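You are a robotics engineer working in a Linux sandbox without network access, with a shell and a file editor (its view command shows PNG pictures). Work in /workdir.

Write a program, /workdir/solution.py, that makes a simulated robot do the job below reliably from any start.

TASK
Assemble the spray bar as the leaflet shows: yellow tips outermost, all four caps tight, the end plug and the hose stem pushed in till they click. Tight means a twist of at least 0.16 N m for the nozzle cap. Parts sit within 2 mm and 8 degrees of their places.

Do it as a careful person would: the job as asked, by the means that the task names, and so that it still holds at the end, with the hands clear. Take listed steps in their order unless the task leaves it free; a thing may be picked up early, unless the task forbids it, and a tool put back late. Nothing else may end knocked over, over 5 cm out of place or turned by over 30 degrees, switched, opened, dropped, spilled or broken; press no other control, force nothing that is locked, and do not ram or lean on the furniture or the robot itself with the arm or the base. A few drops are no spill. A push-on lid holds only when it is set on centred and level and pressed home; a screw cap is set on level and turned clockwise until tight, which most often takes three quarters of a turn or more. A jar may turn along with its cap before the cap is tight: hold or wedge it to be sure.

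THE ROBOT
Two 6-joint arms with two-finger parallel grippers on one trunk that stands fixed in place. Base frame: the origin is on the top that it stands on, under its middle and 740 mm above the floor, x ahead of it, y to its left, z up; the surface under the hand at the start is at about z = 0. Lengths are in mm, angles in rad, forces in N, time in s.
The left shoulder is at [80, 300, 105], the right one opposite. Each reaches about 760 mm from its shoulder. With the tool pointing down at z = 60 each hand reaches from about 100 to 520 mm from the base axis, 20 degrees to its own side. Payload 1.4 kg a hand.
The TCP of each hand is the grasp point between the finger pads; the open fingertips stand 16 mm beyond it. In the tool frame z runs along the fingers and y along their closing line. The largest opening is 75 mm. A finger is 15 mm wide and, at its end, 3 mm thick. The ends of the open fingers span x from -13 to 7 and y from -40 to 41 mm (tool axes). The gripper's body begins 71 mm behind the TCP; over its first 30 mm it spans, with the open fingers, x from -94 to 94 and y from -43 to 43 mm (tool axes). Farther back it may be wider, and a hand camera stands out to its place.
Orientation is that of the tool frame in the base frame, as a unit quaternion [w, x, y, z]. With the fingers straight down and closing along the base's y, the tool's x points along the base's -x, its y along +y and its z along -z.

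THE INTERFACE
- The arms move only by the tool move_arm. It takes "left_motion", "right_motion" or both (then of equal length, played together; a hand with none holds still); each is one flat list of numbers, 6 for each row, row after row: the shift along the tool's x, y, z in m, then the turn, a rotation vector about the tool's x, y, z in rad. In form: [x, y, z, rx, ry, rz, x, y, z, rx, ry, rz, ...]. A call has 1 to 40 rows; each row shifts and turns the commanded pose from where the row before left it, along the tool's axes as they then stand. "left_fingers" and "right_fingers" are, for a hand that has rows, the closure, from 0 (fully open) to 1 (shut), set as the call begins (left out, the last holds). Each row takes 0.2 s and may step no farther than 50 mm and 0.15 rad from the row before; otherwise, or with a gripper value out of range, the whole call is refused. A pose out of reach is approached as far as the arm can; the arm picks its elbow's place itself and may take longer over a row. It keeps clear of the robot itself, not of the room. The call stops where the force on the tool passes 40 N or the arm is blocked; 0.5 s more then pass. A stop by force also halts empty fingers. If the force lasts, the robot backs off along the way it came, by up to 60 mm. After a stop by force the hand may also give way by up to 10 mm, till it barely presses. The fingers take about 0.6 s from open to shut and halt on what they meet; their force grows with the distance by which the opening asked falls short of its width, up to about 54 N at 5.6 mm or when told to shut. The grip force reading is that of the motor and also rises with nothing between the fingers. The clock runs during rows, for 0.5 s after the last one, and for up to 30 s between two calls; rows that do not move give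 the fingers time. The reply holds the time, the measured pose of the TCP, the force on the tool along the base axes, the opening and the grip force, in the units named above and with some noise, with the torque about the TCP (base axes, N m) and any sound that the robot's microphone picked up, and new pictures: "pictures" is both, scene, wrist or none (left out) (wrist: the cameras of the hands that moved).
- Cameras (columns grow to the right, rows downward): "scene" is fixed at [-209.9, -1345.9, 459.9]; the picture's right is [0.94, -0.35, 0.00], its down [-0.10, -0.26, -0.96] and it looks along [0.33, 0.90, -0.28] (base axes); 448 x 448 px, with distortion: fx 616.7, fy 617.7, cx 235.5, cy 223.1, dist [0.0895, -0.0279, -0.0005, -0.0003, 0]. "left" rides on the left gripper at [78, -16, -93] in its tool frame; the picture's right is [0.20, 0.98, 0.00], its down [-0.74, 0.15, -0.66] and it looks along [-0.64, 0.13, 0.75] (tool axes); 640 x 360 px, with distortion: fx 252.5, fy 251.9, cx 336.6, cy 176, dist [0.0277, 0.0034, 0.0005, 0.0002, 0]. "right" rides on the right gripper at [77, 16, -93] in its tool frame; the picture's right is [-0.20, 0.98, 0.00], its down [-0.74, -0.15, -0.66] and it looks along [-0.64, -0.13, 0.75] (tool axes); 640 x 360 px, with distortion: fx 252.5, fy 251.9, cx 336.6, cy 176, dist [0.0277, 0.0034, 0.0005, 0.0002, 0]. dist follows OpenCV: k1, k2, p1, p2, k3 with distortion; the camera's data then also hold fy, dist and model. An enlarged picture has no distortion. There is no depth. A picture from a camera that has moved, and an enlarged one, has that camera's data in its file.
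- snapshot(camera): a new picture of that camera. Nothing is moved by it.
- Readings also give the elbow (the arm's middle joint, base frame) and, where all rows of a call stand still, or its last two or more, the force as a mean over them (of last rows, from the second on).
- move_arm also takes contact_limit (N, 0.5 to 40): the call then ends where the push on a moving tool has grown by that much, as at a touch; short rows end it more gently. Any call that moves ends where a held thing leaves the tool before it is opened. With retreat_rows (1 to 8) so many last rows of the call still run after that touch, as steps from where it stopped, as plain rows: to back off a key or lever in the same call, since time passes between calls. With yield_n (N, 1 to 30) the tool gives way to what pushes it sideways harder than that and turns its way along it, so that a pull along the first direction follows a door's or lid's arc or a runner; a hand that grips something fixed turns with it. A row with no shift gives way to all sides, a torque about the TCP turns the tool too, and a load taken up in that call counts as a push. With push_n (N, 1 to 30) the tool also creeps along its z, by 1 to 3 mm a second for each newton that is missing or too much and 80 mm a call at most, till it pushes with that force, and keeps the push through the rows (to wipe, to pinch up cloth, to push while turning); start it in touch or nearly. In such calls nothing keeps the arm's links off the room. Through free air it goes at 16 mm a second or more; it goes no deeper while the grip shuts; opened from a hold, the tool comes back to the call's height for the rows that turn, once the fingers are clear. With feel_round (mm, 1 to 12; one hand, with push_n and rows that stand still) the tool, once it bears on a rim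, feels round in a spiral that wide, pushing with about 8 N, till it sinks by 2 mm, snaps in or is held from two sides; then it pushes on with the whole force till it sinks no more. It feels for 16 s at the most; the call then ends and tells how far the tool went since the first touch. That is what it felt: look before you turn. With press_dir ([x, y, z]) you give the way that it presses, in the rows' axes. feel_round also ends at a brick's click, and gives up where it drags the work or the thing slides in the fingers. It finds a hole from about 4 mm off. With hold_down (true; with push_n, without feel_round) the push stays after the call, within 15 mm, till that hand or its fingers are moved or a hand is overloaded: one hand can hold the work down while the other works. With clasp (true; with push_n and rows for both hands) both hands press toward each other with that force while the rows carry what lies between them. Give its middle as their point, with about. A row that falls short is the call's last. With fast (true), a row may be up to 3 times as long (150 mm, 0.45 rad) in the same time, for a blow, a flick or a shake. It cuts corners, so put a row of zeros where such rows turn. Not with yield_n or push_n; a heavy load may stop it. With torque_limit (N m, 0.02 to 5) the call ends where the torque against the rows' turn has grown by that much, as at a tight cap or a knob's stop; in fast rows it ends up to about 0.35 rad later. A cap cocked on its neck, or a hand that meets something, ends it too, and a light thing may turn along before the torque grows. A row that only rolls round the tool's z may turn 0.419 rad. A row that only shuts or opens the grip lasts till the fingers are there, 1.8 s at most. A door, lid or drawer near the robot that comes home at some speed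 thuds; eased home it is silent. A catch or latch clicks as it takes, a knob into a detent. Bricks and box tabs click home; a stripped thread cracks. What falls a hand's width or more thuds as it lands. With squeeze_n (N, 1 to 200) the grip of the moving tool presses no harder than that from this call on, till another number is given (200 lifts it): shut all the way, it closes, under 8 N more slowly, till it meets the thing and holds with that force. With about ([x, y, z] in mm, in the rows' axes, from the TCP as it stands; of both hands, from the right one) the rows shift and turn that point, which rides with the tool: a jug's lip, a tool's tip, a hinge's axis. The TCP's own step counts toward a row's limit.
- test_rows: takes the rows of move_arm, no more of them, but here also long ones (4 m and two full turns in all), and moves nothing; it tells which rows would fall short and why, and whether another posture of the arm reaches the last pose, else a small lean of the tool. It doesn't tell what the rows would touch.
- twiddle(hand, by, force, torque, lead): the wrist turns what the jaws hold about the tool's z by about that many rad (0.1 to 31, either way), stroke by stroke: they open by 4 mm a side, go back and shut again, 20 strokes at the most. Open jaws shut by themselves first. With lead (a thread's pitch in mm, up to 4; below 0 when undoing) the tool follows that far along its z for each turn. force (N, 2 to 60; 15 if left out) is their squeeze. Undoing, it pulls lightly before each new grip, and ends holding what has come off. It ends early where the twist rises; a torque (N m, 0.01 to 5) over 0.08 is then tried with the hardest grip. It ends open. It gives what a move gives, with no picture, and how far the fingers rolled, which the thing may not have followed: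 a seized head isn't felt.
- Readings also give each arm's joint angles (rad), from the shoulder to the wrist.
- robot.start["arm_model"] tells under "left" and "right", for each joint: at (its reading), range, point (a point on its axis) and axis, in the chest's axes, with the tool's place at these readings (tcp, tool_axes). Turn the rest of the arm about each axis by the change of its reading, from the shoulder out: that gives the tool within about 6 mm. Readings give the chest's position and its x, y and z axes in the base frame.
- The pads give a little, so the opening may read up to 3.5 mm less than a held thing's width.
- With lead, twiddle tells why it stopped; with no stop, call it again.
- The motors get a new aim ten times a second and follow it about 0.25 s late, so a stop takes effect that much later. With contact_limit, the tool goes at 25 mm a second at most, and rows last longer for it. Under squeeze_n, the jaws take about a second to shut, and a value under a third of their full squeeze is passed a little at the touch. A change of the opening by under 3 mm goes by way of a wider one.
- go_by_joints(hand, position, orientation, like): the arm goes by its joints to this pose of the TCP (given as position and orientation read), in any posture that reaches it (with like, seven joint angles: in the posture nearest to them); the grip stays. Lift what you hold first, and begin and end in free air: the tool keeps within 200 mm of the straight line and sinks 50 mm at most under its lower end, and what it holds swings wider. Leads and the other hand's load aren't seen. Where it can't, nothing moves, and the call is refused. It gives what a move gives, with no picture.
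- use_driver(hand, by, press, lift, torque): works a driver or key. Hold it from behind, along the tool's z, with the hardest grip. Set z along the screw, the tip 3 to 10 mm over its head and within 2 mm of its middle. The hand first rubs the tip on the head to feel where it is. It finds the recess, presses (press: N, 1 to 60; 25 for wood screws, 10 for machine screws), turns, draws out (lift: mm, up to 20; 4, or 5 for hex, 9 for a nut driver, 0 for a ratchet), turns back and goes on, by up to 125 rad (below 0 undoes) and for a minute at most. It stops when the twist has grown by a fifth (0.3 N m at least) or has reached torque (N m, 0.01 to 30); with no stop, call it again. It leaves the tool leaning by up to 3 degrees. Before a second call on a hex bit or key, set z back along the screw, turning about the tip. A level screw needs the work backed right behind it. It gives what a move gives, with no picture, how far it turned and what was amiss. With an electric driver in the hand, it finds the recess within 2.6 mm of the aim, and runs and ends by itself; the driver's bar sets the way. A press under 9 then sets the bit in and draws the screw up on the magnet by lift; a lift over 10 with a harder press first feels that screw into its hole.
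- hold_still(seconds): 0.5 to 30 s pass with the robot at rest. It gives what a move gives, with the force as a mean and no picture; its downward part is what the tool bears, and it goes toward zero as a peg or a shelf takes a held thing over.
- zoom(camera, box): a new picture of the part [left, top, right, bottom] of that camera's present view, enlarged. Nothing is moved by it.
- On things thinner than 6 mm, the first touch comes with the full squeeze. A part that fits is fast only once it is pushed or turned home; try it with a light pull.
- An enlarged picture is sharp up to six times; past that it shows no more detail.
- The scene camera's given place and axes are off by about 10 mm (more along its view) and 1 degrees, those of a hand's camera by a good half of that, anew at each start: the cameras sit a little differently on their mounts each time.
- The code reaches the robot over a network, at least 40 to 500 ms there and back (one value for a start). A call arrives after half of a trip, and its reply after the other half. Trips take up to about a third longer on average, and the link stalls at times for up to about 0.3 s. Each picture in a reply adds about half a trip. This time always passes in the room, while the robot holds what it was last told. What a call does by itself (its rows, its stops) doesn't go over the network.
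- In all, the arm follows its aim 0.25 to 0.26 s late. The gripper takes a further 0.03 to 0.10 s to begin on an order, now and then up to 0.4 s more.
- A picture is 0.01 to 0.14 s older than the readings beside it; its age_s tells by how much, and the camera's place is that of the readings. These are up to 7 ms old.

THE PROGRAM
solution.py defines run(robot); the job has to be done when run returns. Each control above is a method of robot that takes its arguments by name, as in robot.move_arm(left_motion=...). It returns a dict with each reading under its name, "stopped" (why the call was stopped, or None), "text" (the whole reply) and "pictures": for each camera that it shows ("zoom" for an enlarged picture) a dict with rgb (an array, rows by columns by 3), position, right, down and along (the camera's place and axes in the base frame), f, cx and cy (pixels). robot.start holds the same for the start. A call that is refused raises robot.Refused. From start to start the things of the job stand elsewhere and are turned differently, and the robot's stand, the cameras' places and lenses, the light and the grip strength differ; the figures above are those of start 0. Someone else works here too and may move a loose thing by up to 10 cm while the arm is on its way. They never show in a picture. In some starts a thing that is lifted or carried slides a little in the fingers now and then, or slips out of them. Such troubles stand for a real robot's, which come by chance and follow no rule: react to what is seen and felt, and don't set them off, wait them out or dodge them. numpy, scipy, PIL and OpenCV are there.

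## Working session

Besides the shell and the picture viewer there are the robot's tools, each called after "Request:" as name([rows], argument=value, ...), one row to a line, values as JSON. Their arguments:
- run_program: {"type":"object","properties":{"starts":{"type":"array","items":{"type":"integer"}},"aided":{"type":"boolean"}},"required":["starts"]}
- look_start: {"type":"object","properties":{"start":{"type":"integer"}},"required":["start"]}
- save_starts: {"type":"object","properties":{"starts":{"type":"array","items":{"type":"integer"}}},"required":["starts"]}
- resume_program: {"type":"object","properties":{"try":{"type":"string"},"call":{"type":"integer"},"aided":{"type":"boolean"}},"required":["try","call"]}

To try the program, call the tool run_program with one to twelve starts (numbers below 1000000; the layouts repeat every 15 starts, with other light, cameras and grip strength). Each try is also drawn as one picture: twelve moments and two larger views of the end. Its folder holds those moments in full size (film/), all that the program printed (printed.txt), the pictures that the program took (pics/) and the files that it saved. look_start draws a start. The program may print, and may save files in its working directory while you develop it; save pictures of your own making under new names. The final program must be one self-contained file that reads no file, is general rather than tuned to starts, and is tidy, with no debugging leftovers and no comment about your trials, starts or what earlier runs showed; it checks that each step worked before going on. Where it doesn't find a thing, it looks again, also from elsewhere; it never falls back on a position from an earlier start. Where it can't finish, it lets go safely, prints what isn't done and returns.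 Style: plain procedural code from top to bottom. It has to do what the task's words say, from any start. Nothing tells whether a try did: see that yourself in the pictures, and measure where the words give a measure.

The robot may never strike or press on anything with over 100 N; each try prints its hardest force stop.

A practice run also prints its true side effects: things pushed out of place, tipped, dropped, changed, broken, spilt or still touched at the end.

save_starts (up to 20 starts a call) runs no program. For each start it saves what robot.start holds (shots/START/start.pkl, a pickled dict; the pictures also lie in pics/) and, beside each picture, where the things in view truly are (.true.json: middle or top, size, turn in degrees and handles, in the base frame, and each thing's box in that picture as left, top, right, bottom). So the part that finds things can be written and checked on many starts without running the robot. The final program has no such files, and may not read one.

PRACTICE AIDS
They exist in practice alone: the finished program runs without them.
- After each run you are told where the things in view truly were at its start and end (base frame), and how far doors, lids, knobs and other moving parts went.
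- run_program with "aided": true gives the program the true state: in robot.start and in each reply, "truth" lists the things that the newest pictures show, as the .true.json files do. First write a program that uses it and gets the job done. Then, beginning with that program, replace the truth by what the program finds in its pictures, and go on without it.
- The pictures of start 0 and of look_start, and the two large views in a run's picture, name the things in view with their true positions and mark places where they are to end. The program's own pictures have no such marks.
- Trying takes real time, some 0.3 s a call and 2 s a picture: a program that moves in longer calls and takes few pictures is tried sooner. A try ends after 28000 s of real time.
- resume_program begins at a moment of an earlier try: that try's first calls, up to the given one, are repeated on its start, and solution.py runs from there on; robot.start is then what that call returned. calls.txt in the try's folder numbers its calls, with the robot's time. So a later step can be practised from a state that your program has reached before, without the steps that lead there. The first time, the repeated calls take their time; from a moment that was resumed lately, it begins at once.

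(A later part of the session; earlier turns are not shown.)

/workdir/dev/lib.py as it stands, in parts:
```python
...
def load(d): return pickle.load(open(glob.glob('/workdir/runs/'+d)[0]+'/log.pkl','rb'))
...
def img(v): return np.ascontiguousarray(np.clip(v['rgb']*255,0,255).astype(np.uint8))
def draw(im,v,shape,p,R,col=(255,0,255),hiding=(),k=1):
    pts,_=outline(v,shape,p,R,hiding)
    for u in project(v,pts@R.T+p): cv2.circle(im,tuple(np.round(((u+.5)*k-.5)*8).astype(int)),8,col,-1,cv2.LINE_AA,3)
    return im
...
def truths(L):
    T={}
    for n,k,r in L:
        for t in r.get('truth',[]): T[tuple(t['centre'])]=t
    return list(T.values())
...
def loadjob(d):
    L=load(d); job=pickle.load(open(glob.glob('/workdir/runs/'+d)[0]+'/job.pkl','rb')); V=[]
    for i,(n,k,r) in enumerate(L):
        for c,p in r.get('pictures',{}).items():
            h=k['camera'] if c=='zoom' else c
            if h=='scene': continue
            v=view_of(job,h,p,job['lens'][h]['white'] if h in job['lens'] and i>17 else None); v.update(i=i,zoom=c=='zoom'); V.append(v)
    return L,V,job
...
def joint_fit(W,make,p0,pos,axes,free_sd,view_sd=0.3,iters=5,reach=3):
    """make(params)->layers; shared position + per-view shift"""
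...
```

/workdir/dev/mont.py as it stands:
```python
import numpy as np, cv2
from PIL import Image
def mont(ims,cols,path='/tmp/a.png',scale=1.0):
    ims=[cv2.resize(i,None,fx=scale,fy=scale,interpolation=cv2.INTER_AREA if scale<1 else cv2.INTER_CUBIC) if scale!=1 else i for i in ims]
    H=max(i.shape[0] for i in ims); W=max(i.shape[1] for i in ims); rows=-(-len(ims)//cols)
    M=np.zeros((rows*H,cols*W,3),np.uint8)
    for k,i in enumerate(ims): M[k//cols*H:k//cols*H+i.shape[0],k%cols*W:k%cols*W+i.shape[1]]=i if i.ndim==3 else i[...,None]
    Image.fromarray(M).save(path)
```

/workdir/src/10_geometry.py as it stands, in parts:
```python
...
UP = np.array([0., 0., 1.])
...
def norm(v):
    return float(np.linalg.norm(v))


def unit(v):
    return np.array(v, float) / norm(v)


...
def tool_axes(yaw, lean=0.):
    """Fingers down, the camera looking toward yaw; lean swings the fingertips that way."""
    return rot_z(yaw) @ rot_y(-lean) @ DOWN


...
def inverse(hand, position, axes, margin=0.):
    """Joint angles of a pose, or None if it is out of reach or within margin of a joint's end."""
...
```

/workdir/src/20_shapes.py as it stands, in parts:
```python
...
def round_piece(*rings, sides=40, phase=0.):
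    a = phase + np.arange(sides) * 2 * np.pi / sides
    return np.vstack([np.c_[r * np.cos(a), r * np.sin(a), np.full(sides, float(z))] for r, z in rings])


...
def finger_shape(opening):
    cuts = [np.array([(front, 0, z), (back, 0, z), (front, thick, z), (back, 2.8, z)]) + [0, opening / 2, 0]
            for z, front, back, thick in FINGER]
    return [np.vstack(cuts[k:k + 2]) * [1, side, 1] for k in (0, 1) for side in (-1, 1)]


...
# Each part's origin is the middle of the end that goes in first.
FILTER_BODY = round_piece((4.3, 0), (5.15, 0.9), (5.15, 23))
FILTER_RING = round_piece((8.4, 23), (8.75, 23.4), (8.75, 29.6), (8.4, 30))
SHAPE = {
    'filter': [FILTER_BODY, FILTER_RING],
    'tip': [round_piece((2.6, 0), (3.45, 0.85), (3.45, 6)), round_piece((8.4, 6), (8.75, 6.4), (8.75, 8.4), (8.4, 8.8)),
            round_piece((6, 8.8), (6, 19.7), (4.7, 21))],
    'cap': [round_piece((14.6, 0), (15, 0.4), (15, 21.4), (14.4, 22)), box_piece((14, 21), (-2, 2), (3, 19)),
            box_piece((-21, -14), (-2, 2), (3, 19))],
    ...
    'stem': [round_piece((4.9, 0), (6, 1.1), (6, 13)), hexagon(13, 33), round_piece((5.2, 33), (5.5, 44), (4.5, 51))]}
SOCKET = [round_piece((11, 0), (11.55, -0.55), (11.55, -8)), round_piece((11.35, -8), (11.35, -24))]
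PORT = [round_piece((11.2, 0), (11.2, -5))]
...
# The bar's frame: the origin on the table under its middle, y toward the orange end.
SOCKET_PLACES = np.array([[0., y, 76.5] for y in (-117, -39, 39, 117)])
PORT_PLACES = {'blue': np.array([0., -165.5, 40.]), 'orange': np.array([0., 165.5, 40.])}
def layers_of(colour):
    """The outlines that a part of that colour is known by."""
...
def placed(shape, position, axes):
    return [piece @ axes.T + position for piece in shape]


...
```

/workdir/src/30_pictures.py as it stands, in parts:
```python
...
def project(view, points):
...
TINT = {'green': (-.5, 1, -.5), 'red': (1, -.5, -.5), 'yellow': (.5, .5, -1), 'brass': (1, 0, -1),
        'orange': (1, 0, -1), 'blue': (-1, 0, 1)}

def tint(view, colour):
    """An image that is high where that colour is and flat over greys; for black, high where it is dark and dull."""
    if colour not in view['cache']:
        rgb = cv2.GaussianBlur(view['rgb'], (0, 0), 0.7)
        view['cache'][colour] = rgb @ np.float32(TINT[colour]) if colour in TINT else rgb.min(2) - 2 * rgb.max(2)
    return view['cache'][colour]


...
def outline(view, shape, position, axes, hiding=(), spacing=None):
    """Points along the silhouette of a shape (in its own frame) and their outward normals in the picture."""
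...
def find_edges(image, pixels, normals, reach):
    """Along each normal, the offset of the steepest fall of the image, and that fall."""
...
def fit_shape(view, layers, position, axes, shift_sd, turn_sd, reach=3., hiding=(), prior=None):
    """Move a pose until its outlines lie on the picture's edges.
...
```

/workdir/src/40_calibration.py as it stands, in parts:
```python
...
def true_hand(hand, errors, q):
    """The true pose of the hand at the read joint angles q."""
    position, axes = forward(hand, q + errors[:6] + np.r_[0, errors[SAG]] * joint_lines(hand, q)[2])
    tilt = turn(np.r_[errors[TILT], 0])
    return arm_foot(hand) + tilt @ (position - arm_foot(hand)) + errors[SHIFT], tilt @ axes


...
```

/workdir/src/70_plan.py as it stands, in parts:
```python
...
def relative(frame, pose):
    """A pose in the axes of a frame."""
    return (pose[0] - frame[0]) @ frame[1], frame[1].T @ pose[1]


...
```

View /tmp/m.png

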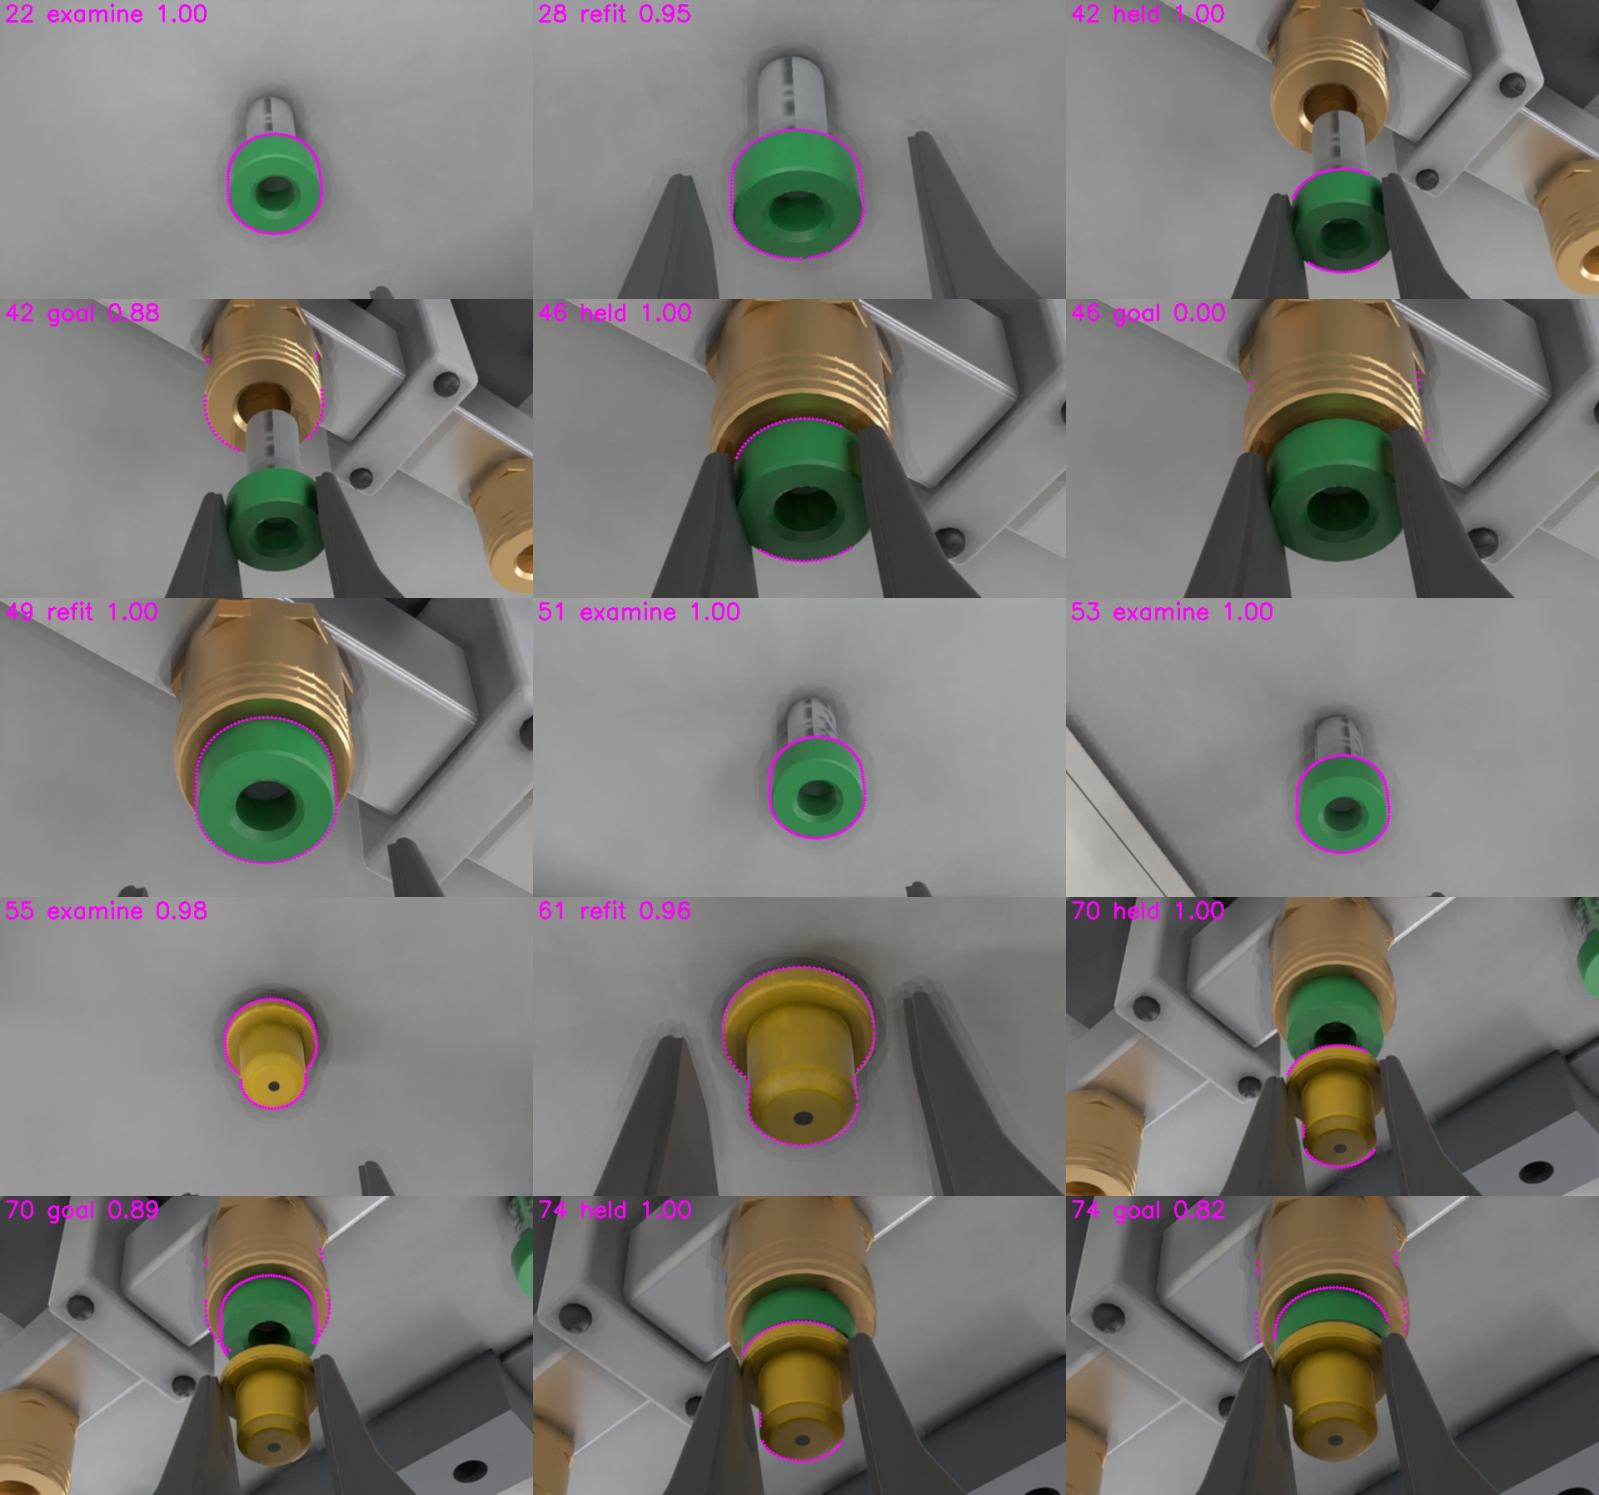

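```bash
cd /workdir; cat > /tmp/a.py <<'E'
exec(open('dev/lib.py').read())
L=load('010_start7')
seen=set()
for t in truths(L):
    if t['name'] not in seen: seen.add(t['name']); print(t)
print(L[28][2]['text'])
print(L[45][2].keys())
print(L[45][2]['text'])
E
python /tmp/a.py; cat runs/010_start7/printed.txt | head -30; tail -5 runs/010_start7/calls.txt
```

```text
{'name': 'tip filter', 'centre': [463.0, -80.0, 15.0], 'size': [18.0, 17.0, 30.0], 'yaw': -7.0, 'tilt': 0, 'foot_top_z': [0.0, 30.0]}
{'name': 'spray tip', 'centre': [430.0, -232.0, 11.0], 'size': [18.0, 18.0, 21.0], 'yaw': 43.0, 'tilt': 0, 'foot_top_z': [0.0, 21.0]}
{'name': 'nozzle cap', 'centre': [462.0, 285.0, 11.0], 'size': [42.0, 30.0, 22.0], 'yaw': -74.0, 'tilt': 0, 'foot_top_z': [0.0, 22.0]}
{'name': 'end plug', 'centre': [242.0, 258.0, 10.0], 'size': [20.0, 23.0, 33.0], 'yaw': -88.0, 'tilt': 90, 'foot_top_z': [0.0, 20.0]}
{'name': 'hose stem', 'centre': [510.0, -279.0, 10.0], 'size': [20.0, 23.0, 51.0], 'yaw': 162.0, 'tilt': 90, 'foot_top_z': [0.0, 20.0]}
{'name': 'spray bar leaflet', 'centre': [610.0, -17.0, 133.0], 'size': [420.0, 193.0, 265.0], 'yaw': -92.0, 'tilt': 0, 'foot_top_z': [0.0, 265.0]}
{'name': 'clear strainer dome', 'centre': [230.0, -760.0, 29.0], 'size': [45.0, 45.0, 58.0], 'yaw': -90.0, 'tilt': 0, 'foot_top_z': [0.0, 58.0]}
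{'name': 'blue ring nut', 'centre': [320.0, -740.0, 9.0], 'size': [58.0, 58.0, 18.0], 'yaw': -90.0, 'tilt': 0, 'foot_top_z': [0.0, 18.0]}
{'name': 'clogged screen', 'centre': [410.0, -740.0, 25.0], 'size': [27.0, 27.0, 50.0], 'yaw': -90.0, 'tilt': 0, 'foot_top_z': [0.0, 50.0]}
4.98 times; it has an f, cx and cy of its own
dict_keys(['stopped', 'text', 'time_s', 'left_position', 'left_orientation', 'left_force', 'left_mean force', 'left_moment', 'left_width', 'left_finger_force', 'left_joint angles', 'left_elbow', 'right_position', 'right_orientation', 'right_force', 'right_mean force', 'right_moment', 'right_width', 'right_finger_force', 'right_joint angles', 'right_elbow', "right joints allow a turn about the tool's z of", 'chest position', 'chest axes', 'truth', 'pictures'])
time_s: 153.5
left_position: [214.7, 426.8, 215.3]
left_orientation: [0.139, -0.339, 0.929, 0.047]
left_force: [-0.1, -0.2, 0.2]
left_mean force: [0.57, 0.38, 0.32]
left_moment: [-0.04, -0.02, 0.01]
left_width: 74.9
left_finger_force: 0.2
left_joint angles: [-0.691, -0.304, 0.0, 1.702, 1.447, 1.566, 0.009]
left_elbow: [15.0, 261.6, 358.5]
right_position: [334.6, -11.9, 97.4]
right_orientation: [0.073, -0.389, 0.918, 0.033]
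right_force: [4.1, 3.3, 4.3]
right_mean force: [3.2, 3.31, 4.71]
right_moment: [-0.07, 0.04, 0.03]
right_width: 15.9
right_finger_force: 26.7
right_joint angles: [0.808, 0.518, 0.0, 1.265, 1.197, 1.569, 0.007]
right_elbow: [163.5, -191.1, 332.2]
right joints allow a turn about the tool's z of: [2.094, -2.094]
chest position: [0.0, 0.0, 104.9]
chest axes: [[1.0, 0.0, 0.0], [0.0, 1.0, 0.0], [0.0, 0.0, 1.0]]
74 236.7 s zoom
75 238.8 s move_arm
76 241.5 s move_arm
77 242.2 s zoom
78 255.5 s move_arm
```

```bash
cd /workdir; cat > /tmp/a.py <<'E'
exec(open('dev/lib.py').read())
def mk(p):
    r,h,c1,c2=p
    return [([round_piece((r-c1,30-h),(r,30-h+c1),(r,30-c2),(r-c2,30),sides=60)],'green',0,31)]
def mt(p):
    r,f0,f1,c,rb,c2,top=p
    return [([round_piece((2.6,0),(3.45,.85),(3.45,f0)),round_piece((r-c,f0),(r,f0+c),(r,f1-c),(r-c,f1),sides=60),round_piece((rb,f1),(rb,top-c2),(rb-c2,top),sides=60)],'yellow',0,31)]
out=[]
for d,fi,fp,ti,tp in (('010_start7',(22,24,26,28),(112.7,52,0),(55,57,59,61),(422.5,-230.7,0)),('010_start10',(22,24,26),(221.6,348.4,0),(55,57,59,61),(268.6,258.4,0))):
    L,V,job=loadjob(d)
    W=[v for v in V if v['i'] in fi]
    for sd in (0.001,1):
        p,pos,off,ims,e=joint_fit(W,mk,[8.75,7,.35,.35],fp,np.eye(3),np.array([sd,1,.3,.3]),0.5)
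        print(p,pos,e,off[:,2])
    out+=ims[-1:]
    W=[v for v in V if v['i'] in ti]
    for sd in (0.001,1):
        p,pos,off,ims,e=joint_fit(W,mt,[8.75,6,8.8,.35,6,1.3,21],tp,np.eye(3),np.array([sd,1,1,.3,.5,.5,.5]),0.5)
        print(p,pos,e,off[:,2])
    out+=ims[-1:]
mont(out,2,scale=1.25)
E
python /tmp/a.py
```

```text
[8.75 8.04 0.28 0.52] [114.27  51.24  -0.03] 0.017107618607480928 [-0.13  0.1   0.03 -0.  ]
[8.7  8.   0.29 0.52] [113.76  51.46   0.62] 0.016922862666553313 [ 0.    0.08  0.01 -0.09]
[ 8.75  5.85  8.88  0.33  5.96  1.82 21.02] [ 422.17 -229.9    -0.23] 0.020770928102173195 [-0.17  0.09 -0.02  0.09]
[ 8.69  5.89  8.91  0.33  5.92  1.85 21.  ] [ 422.1  -229.25    0.59] 0.020036566699208298 [ 0.    0.08 -0.05 -0.03]
[8.75 8.09 0.28 0.57] [223.9  347.41   0.23] 0.0168177873884387 [-0.21  0.06  0.14]
[8.66 8.   0.28 0.55] [222.93 347.78   1.34] 0.016668736968699024 [ 0.03  0.   -0.03]
[ 8.75  5.76  8.68  0.34  5.97  1.95 21.09] [268.07 258.07   0.  ] 0.01879177128561691 [-0.25  0.25 -0.03  0.03]
[ 8.67  5.85  8.75  0.34  5.91  1.94 21.05] [267.28 257.69   0.96] 0.018130301006570804 [-0.03  0.24 -0.06 -0.13]
```

View /tmp/a.png

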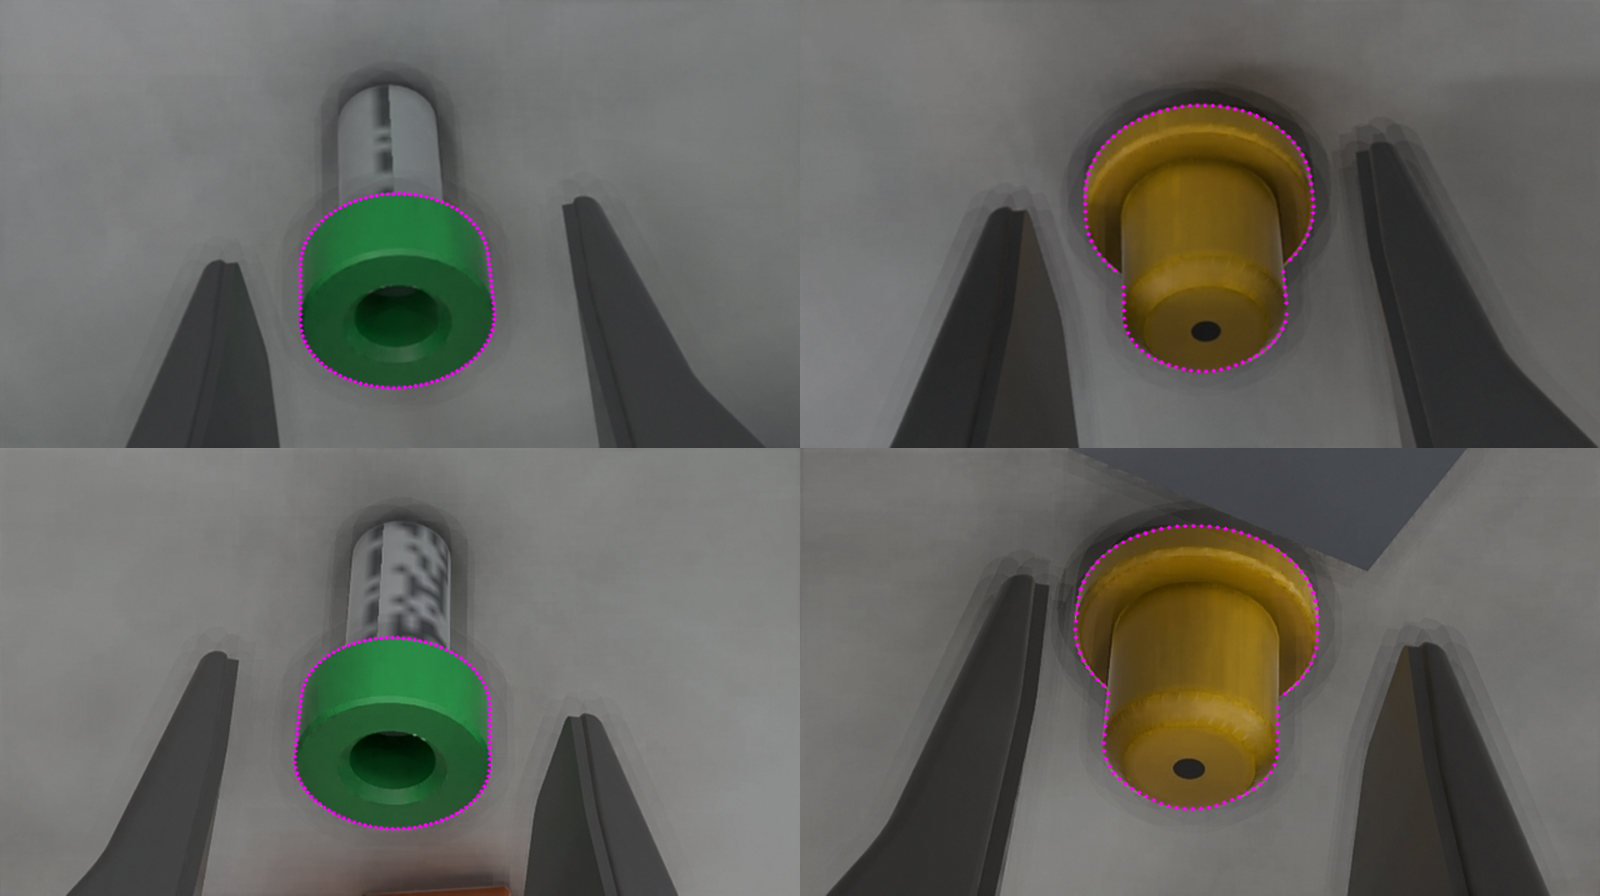

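```bash
cd /workdir; python - <<'E'
import re
s=open('src/20_shapes.py').read()
s=s.replace("FILTER_BODY = round_piece((4.3, 0), (5.15, 0.9), (5.15, 23))","FILTER_BODY = round_piece((4.3, 0), (5.15, 0.9), (5.15, 22))")
s=s.replace("round_piece((8.4, 23), (8.75, 23.4), (8.75, 29.6), (8.4, 30))","round_piece((8.45, 22), (8.75, 22.3), (8.75, 29.45), (8.2, 30))")
s=s.replace("round_piece((8.4, 6), (8.75, 6.4), (8.75, 8.4), (8.4, 8.8)),","round_piece((8.4, 5.9), (8.75, 6.25), (8.75, 8.5), (8.4, 8.85)),")
s=s.replace("round_piece((6, 8.8), (6, 19.7), (4.7, 21))","round_piece((5.97, 8.85), (5.97, 19.1), (4.07, 21))")
s=s.replace("[[0., y, 76.5] for","[[0., y, 76.] for")
open('src/20_shapes.py','w').write(s)
E
cat > /tmp/a.py <<'E'
exec(open('dev/lib.py').read())
out=[]
for d,fi,fp,others in (('010_start7',49,(330,-18,54),(32,34,36,38,40,42,66,68,70)),('010_start10',47,(344,155,54),(30,32,34,36,38,40,65,67,69,71,73))):
    L,V,job=loadjob(d)
    v=[v for v in V if v['i']==fi][0]
    f=fit_shape(v,layers_of('green'),fp,np.eye(3),5.,0.001,4.); print('ring',f['position'],f['match'])
    hid=placed([FILTER_RING],f['position'],np.eye(3))
    g=fit_shape(v,[(placed(SOCKET,22*UP,np.eye(3)),'brass',5,23)],f['position'],np.eye(3),3.,0.001,2.,hid); print('socket',g['position'],g['match'])
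    im=img(v); draw(im,v,SOCKET,f['position']+22*UP,np.eye(3)); out.append(im)
    for i in others:
        v=[v for v in V if v['i']==i][0]
        if i>60:
            h=v['hand']; hp=true_hand(h,job['errors'][h],v['q'])
            t=fit_shape(v,layers_of('yellow'),np.array(fp)+[0,0,36+ (15 if i==others[-5 if d[-1]=='0' else -3] else 0)],np.eye(3),8.,0.02,8.,placed(finger_shape(L[i-1][2][h+'_width']),*hp))
            hid=placed(SHAPE['tip'],t['position'],t['axes'])+placed(finger_shape(L[i-1][2][h+'_width']),*hp)
            a=fit_shape(v,layers_of('green'),f['position'],np.eye(3),5.,0.001,3.,hid)
            b=fit_shape(v,[(placed(SOCKET,22*UP,np.eye(3)),'brass',5,23)],a['position'],np.eye(3),5.,0.001,2.,hid+placed([FILTER_RING],a['position'],np.eye(3)))
            print(i,round(t['match'],2),a['position'],round(a['match'],2),b['position']-a['position'],round(b['match'],2))
    out.append(draw(img(v),v,SOCKET,a['position']+22*UP,np.eye(3)))
mont(out,2,scale=1.25)
E
python /tmp/a.py
```

```text
ring [330.82 -17.42  54.6 ] 1.0
socket [329.48 -18.38  55.97] 0.8095238095238095
66 1.0 [330.05 -19.13  54.09] 1.0 [ 1.32 -1.24  1.58] 0.89
68 1.0 [330.34 -19.3   54.53] 1.0 [ 1.23 -1.1   1.02] 0.82
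70 1.0 [330.3  -19.    54.66] 1.0 [ 1.08 -0.97  0.92] 0.82
ring [344.8  154.77  54.58] 1.0
socket [343.56 154.79  55.15] 1.0
65 1.0 [344.94 155.15  54.59] 1.0 [-1.87  0.08  1.27] 0.95
67 0.63 [345.11 154.9   54.15] 1.0 [-1.96  0.07  1.35] 0.95
69 1.0 [345.03 155.27  54.31] 1.0 [-1.89  0.05  1.32] 1.0
71 1.0 [345.08 154.94  54.43] 1.0 [-1.43  0.02  0.9 ] 1.0
73 1.0 [344.89 154.98  54.35] 1.0 [-1.3   0.    0.77] 1.0
```

View /tmp/a.png

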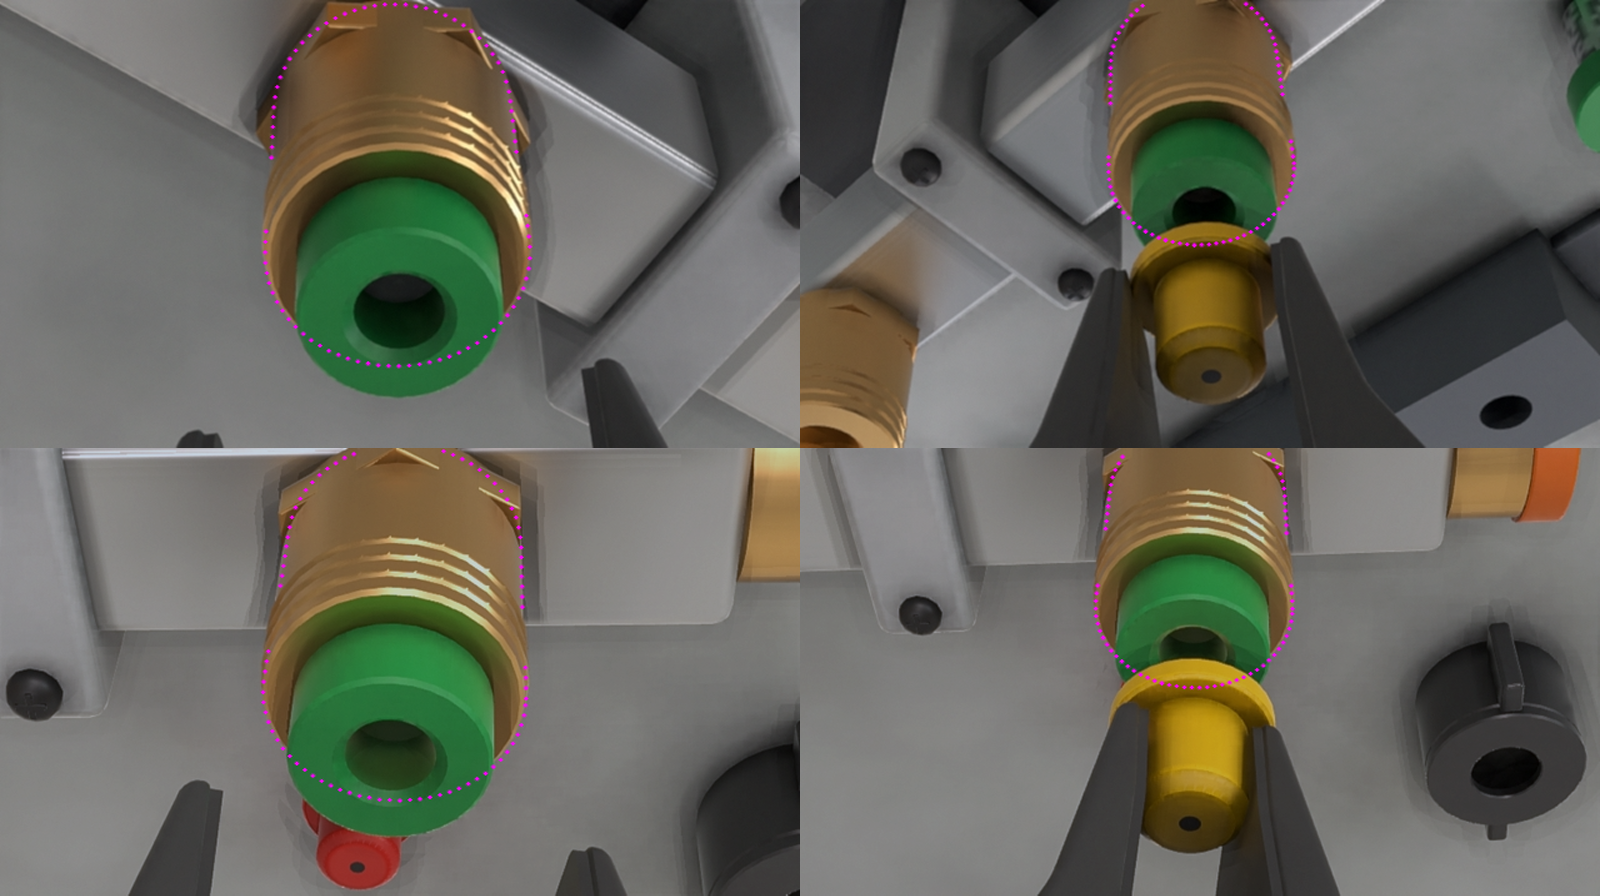

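```bash
cd /workdir; cat > /tmp/a.py <<'E'
exec(open('dev/lib.py').read())
# measure socket silhouette offsets as a function of z, with position from the ring
import collections
acc=collections.defaultdict(list)
def prof(v,pos,hid,tag):
    sh=[round_piece((11.,0),(11.55,-.55),(11.55,-17),sides=80)]
    pt,nr=outline(v,sh,pos,np.eye(3),hid,spacing=2.)
    sc=v['f'][0]/((pos-v['place'])@v['axes'][:,2])
    of,fl=find_edges(tint(v,'brass'),project(v,pt+pos),nr,1.2*sc)
    to=unit((v['place']-pos)*[1,1,0])
    for p,o,f in zip(pt,of,fl):
        if f>0.3*np.percentile(fl,70):
            a=np.degrees(np.arccos(np.clip(p[:2]@to[:2]/norm(p[:2]),-1,1)))
            key=('z',int(np.floor(p[2]/1.5))*1.5) if p[2]<-0.6 else ('a',int(a//15)*15)
            acc[key].append(o/sc)
for d,fi,fp,others,empty in (('010_start7',49,(330,-18,54),(66,68,70),(32,34,36,38,40,42)),('010_start10',47,(344,155,54),(65,67,69,71,73),(30,32,34,36,38,40))):
    L,V,job=loadjob(d)
    v=[v for v in V if v['i']==fi][0]
    f=fit_shape(v,layers_of('green'),fp,np.eye(3),5.,0.001,4.)
    prof(v,f['position']+22*UP,placed([FILTER_RING],f['position'],np.eye(3)),0)
    for i in others:
        v=[v for v in V if v['i']==i][0]
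        h=v['hand']; hp=true_hand(h,job['errors'][h],v['q']); fing=placed(finger_shape(L[i-1][2][h+'_width']),*hp)
        t=fit_shape(v,layers_of('yellow'),np.array(fp)+[0,0,36+ (15 if i==others[0] else 0)],np.eye(3),8.,0.02,8.,fing)
        hid=placed(SHAPE['tip'],t['position'],t['axes'])+fing
        a=fit_shape(v,layers_of('green'),f['position'],np.eye(3),5.,0.001,3.,hid)
        prof(v,a['position']+22*UP,hid+placed([FILTER_RING],a['position'],np.eye(3)),0)
for k in sorted(acc): print(k,len(acc[k]),round(np.median(acc[k]),2),round(np.std(acc[k]),2))
E
python /tmp/a.py
```

```text
('a', 75) 83 0.05 0.11
('a', 90) 170 -0.07 0.09
('a', 105) 117 -0.11 0.09
('z', -18.0) 280 0.43 0.5
('z', -16.5) 60 -0.07 0.38
('z', -15.0) 59 -0.27 0.25
('z', -13.5) 59 -0.14 0.15
('z', -12.0) 60 0.03 0.15
('z', -10.5) 60 0.17 0.13
('z', -9.0) 61 0.23 0.12
('z', -7.5) 58 0.21 0.12
('z', -6.0) 60 0.22 0.11
('z', -4.5) 60 0.29 0.11
('z', -3.0) 61 0.25 0.1
('z', -1.5) 35 0.18 0.11
```

```bash
cd /workdir; cat > /tmp/a.py <<'E'
exec(open('dev/lib.py').read())
out=[]
for d,fi,fp,others,empty in (('010_start7',49,(330,-18,54),(66,68,70),(32,34,36,38,40,42)),('010_start10',47,(344,155,54),(65,67,69,71,73),(30,32,34,36,38,40))):
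  L,V,job=loadjob(d)
  for SK in ([round_piece((10.8,0),(11.35,-0.5),(11.8,-1.8),(11.8,-9.5)), round_piece((11.3,-9.5),(11.3,-24))],[round_piece((11,0),(11.5,-0.5),(11.8,-1.8),(11.8,-9.5)), round_piece((11.3,-9.5),(11.3,-24))]):
    lay=[(placed(SK,22*UP,np.eye(3)),'brass',7,23)]
    v=[v for v in V if v['i']==fi][0]
    f=fit_shape(v,layers_of('green'),fp,np.eye(3),5.,0.001,4.); print('ring',f['position'])
    g=fit_shape(v,lay,f['position'],np.eye(3),5.,0.001,2.,placed([FILTER_RING],f['position'],np.eye(3))); print(g['position']-f['position'])
    for i in others+empty:
        v=[v for v in V if v['i']==i][0]
        h=v['hand']; hp=true_hand(h,job['errors'][h],v['q']); fing=placed(finger_shape(L[i-1][2][h+'_width']),*hp)
        if i in others:
            t=fit_shape(v,layers_of('yellow'),np.array(fp)+[0,0,36+ (15 if i==others[0] else 0)],np.eye(3),8.,0.02,8.,fing)
            hid=placed(SHAPE['tip'],t['position'],t['axes'])+fing
            a=fit_shape(v,layers_of('green'),f['position'],np.eye(3),5.,0.001,3.,hid)
            b=fit_shape(v,lay,a['position'],np.eye(3),5.,0.001,2.,hid+placed([FILTER_RING],a['position'],np.eye(3)))
            print(i,b['position']-a['position'],round(b['match'],2))
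        else:
            t=fit_shape(v,layers_of('green'),np.array(fp)+[0,0,27+ (15 if i==empty[0] else 0)],np.eye(3),8.,0.02,8.,fing)
            hid=placed(SHAPE['filter'],t['position'],t['axes'])+fing
            b=fit_shape(v,lay,f['position'],np.eye(3),5.,0.001,2.,hid)
            print(i,'empty',b['position']-f['position'],round(b['match'],2),round(b['miss'],2),t['position']-b['position'], relative(hp,(t['position'],t['axes']))[0])
  out.append(draw(img(v),v,SK,b['position']+22*UP,np.eye(3),hiding=hid))
mont(out,2,scale=1.25)
E
python /tmp/a.py
```

```text
ring [330.82 -17.42  54.6 ]
[ 0.23  0.15 -0.29]
66 [-0.34  0.09 -0.3 ] 1.0
68 [-0.33  0.06 -0.27] 1.0
70 [-0.4   0.13 -0.32] 1.0
32 empty [0.11 0.35 0.44] 1.0 0.05 [ 2.58  0.38 41.47] [ 0.11  0.65 41.68]
34 empty [0.12 0.08 0.06] 1.0 0.05 [ 1.55  0.82 25.81] [ 0.02  0.6  41.58]
36 empty [0.2  0.61 0.16] 1.0 0.05 [ 0.58  0.82 27.33] [-0.14  0.61 41.71]
38 empty [0.38 0.29 0.39] 1.0 0.06 [ 0.07  0.37 24.9 ] [-0.46  0.59 41.93]
40 empty [0.13 0.15 0.21] 1.0 0.05 [ 0.3  -0.16 25.89] [-0.58  0.6  42.04]
42 empty [0.21 0.25 0.18] 1.0 0.05 [ 0.17  1.78 27.21] [-0.45  0.61 41.92]
ring [330.82 -17.42  54.6 ]
[ 0.2   0.13 -0.43]
66 [-0.23  0.   -0.37] 1.0
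68 [-0.26  0.02 -0.48] 1.0
70 [-0.32  0.08 -0.52] 1.0
32 empty [0.09 0.33 0.23] 1.0 0.04 [ 2.61  0.4  41.68] [ 0.11  0.65 41.68]
34 empty [ 0.05  0.04 -0.14] 1.0 0.04 [ 1.62  0.87 26.  ] [ 0.02  0.6  41.58]
36 empty [ 0.18  0.6  -0.09] 1.0 0.04 [ 0.59  0.83 27.58] [-0.14  0.61 41.71]
38 empty [0.34 0.26 0.17] 1.0 0.04 [ 0.12  0.4  25.12] [-0.46  0.59 41.93]
40 empty [ 0.09  0.12 -0.01] 1.0 0.04 [ 0.34 -0.14 26.11] [-0.58  0.6  42.04]
42 empty [ 0.16  0.21 -0.03] 1.0 0.04 [ 0.22  1.82 27.42] [-0.45  0.61 41.92]
ring [344.8  154.77  54.58]
[ 0.   -0.09 -0.16]
65 [-0.06 -0.09 -0.17] 1.0
67 [-0.29 -0.08  0.24] 1.0
69 [-0.22 -0.08  0.19] 1.0
71 [-0.19 -0.08  0.15] 1.0
73 [-0.21 -0.08  0.16] 1.0
30 empty [ 0.18  0.22 -0.16] 0.98 0.06 [ 2.34 -1.55 39.8 ] [ 1.5   0.41 41.68]
32 empty [ 0.04  0.21 -0.14] 0.97 0.05 [ 2.44  1.17 28.8 ] [ 1.59  0.57 41.59]
34 empty [-0.03  0.25 -0.29] 1.0 0.06 [ 1.27  0.72 24.7 ] [ 1.35  0.66 41.73]
36 empty [ 0.01  0.35 -0.29] 1.0 0.05 [ 1.68 -0.73 24.95] [ 1.31  0.64 41.76]
38 empty [-0.15  0.21 -0.17] 1.0 0.06 [-0.44 -0.13 24.14] [ 1.1   0.72 41.88]
40 empty [ 0.22  0.21 -0.3 ] 1.0 0.05 [ 2.46 -0.66 26.55] [ 1.28  0.63 41.81]
ring [344.8  154.77  54.58]
[-0.06 -0.09 -0.4 ]
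65 [-0.12 -0.08 -0.37] 1.0
67 [-0.34 -0.07 -0.01] 1.0
69 [-0.27 -0.07 -0.07] 1.0
71 [-0.22 -0.08 -0.12] 1.0
73 [-0.24 -0.08 -0.11] 1.0
30 empty [ 0.23  0.21 -0.46] 0.98 0.05 [ 2.29 -1.55 40.09] [ 1.5   0.41 41.68]
32 empty [ 0.02  0.21 -0.38] 0.97 0.04 [ 2.46  1.17 29.05] [ 1.59  0.57 41.59]
34 empty [-0.09  0.25 -0.5 ] 1.0 0.04 [ 1.33  0.71 24.91] [ 1.35  0.66 41.73]
36 empty [ 0.    0.35 -0.55] 1.0 0.03 [ 1.68 -0.74 25.22] [ 1.31  0.64 41.76]
38 empty [-0.18  0.21 -0.4 ] 1.0 0.04 [-0.4  -0.13 24.37] [ 1.1   0.72 41.88]
40 empty [ 0.17  0.22 -0.51] 1.0 0.04 [ 2.51 -0.67 26.76] [ 1.28  0.63 41.81]
```

View /tmp/a.png

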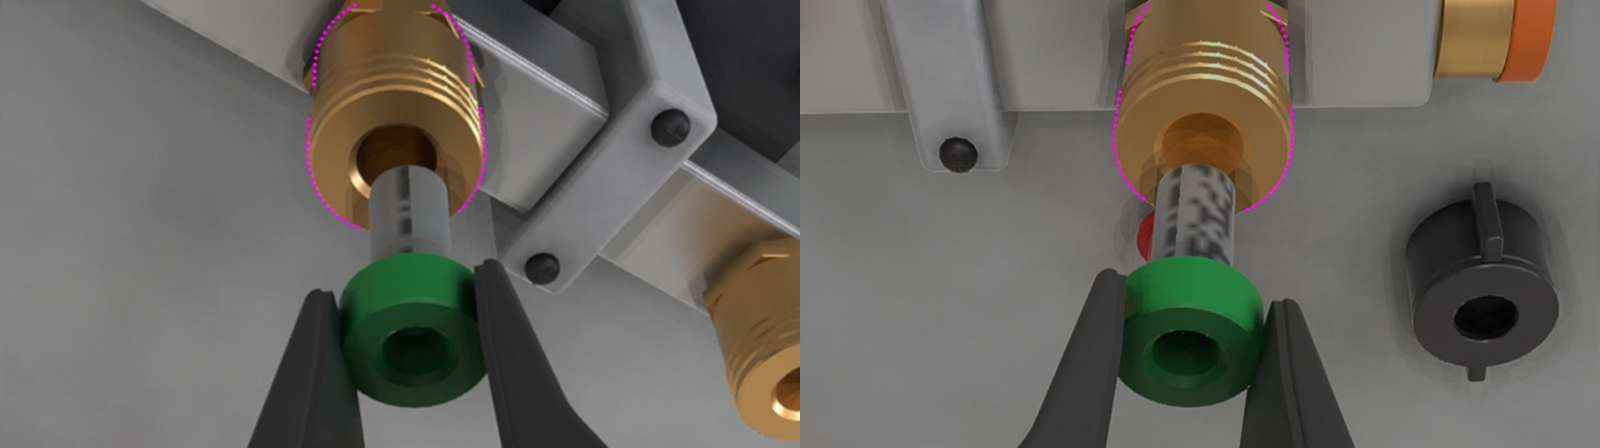

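```bash
cd /workdir; python - <<'E'
s=open('src/20_shapes.py').read()
s=s.replace("SOCKET = [round_piece((11, 0), (11.55, -0.55), (11.55, -8)), round_piece((11.35, -8), (11.35, -24))]","SOCKET = [round_piece((10.9, 0), (11.42, -0.5), (11.78, -1.8), (11.78, -9.5)), round_piece((11.3, -9.5), (11.3, -24))]")
open('src/20_shapes.py','w').write(s)
s=open('src/30_pictures.py').read()
s=s.replace("'orange': (1, 0, -1), 'blue'","'orange': (1, -1.5, .5), 'blue'")
open('src/30_pictures.py','w').write(s)
E
cat > /tmp/a.py <<'E'
exec(open('dev/lib.py').read())
for lean in (0,0.08,0.15,0.25):
  print('lean',lean)
  for z in (82,88):
    row=[]
    for y in (-420,-300,-200,-100,-50,0,50,100,150):
        ok=[]
        for yaw in np.radians(np.arange(-200,200,2)):
            R=tool_axes(yaw,lean); p=np.array([340,y,z])-R@[0,0,11.]
            ok.append(inverse('right',p,R,0.03) is not None)
        best=0;c=0
        for o in ok: c=c+1 if o else 0; best=max(best,c)
        row.append(best*2)
    print(z,row)
E
python /tmp/a.py
```

```text
lean 0
82 [248, 250, 248, 246, 246, 244, 42, 0, 0]
88 [248, 250, 248, 246, 246, 100, 34, 0, 0]
lean 0.08
82 [242, 242, 242, 242, 242, 240, 76, 0, 0]
88 [242, 242, 242, 242, 242, 240, 36, 0, 0]
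lean 0.15
82 [238, 238, 238, 238, 238, 236, 204, 0, 0]
88 [238, 238, 238, 238, 238, 236, 180, 0, 0]
lean 0.25
82 [232, 230, 230, 230, 230, 232, 186, 100, 0]
88 [232, 230, 230, 230, 230, 224, 176, 84, 0]
```

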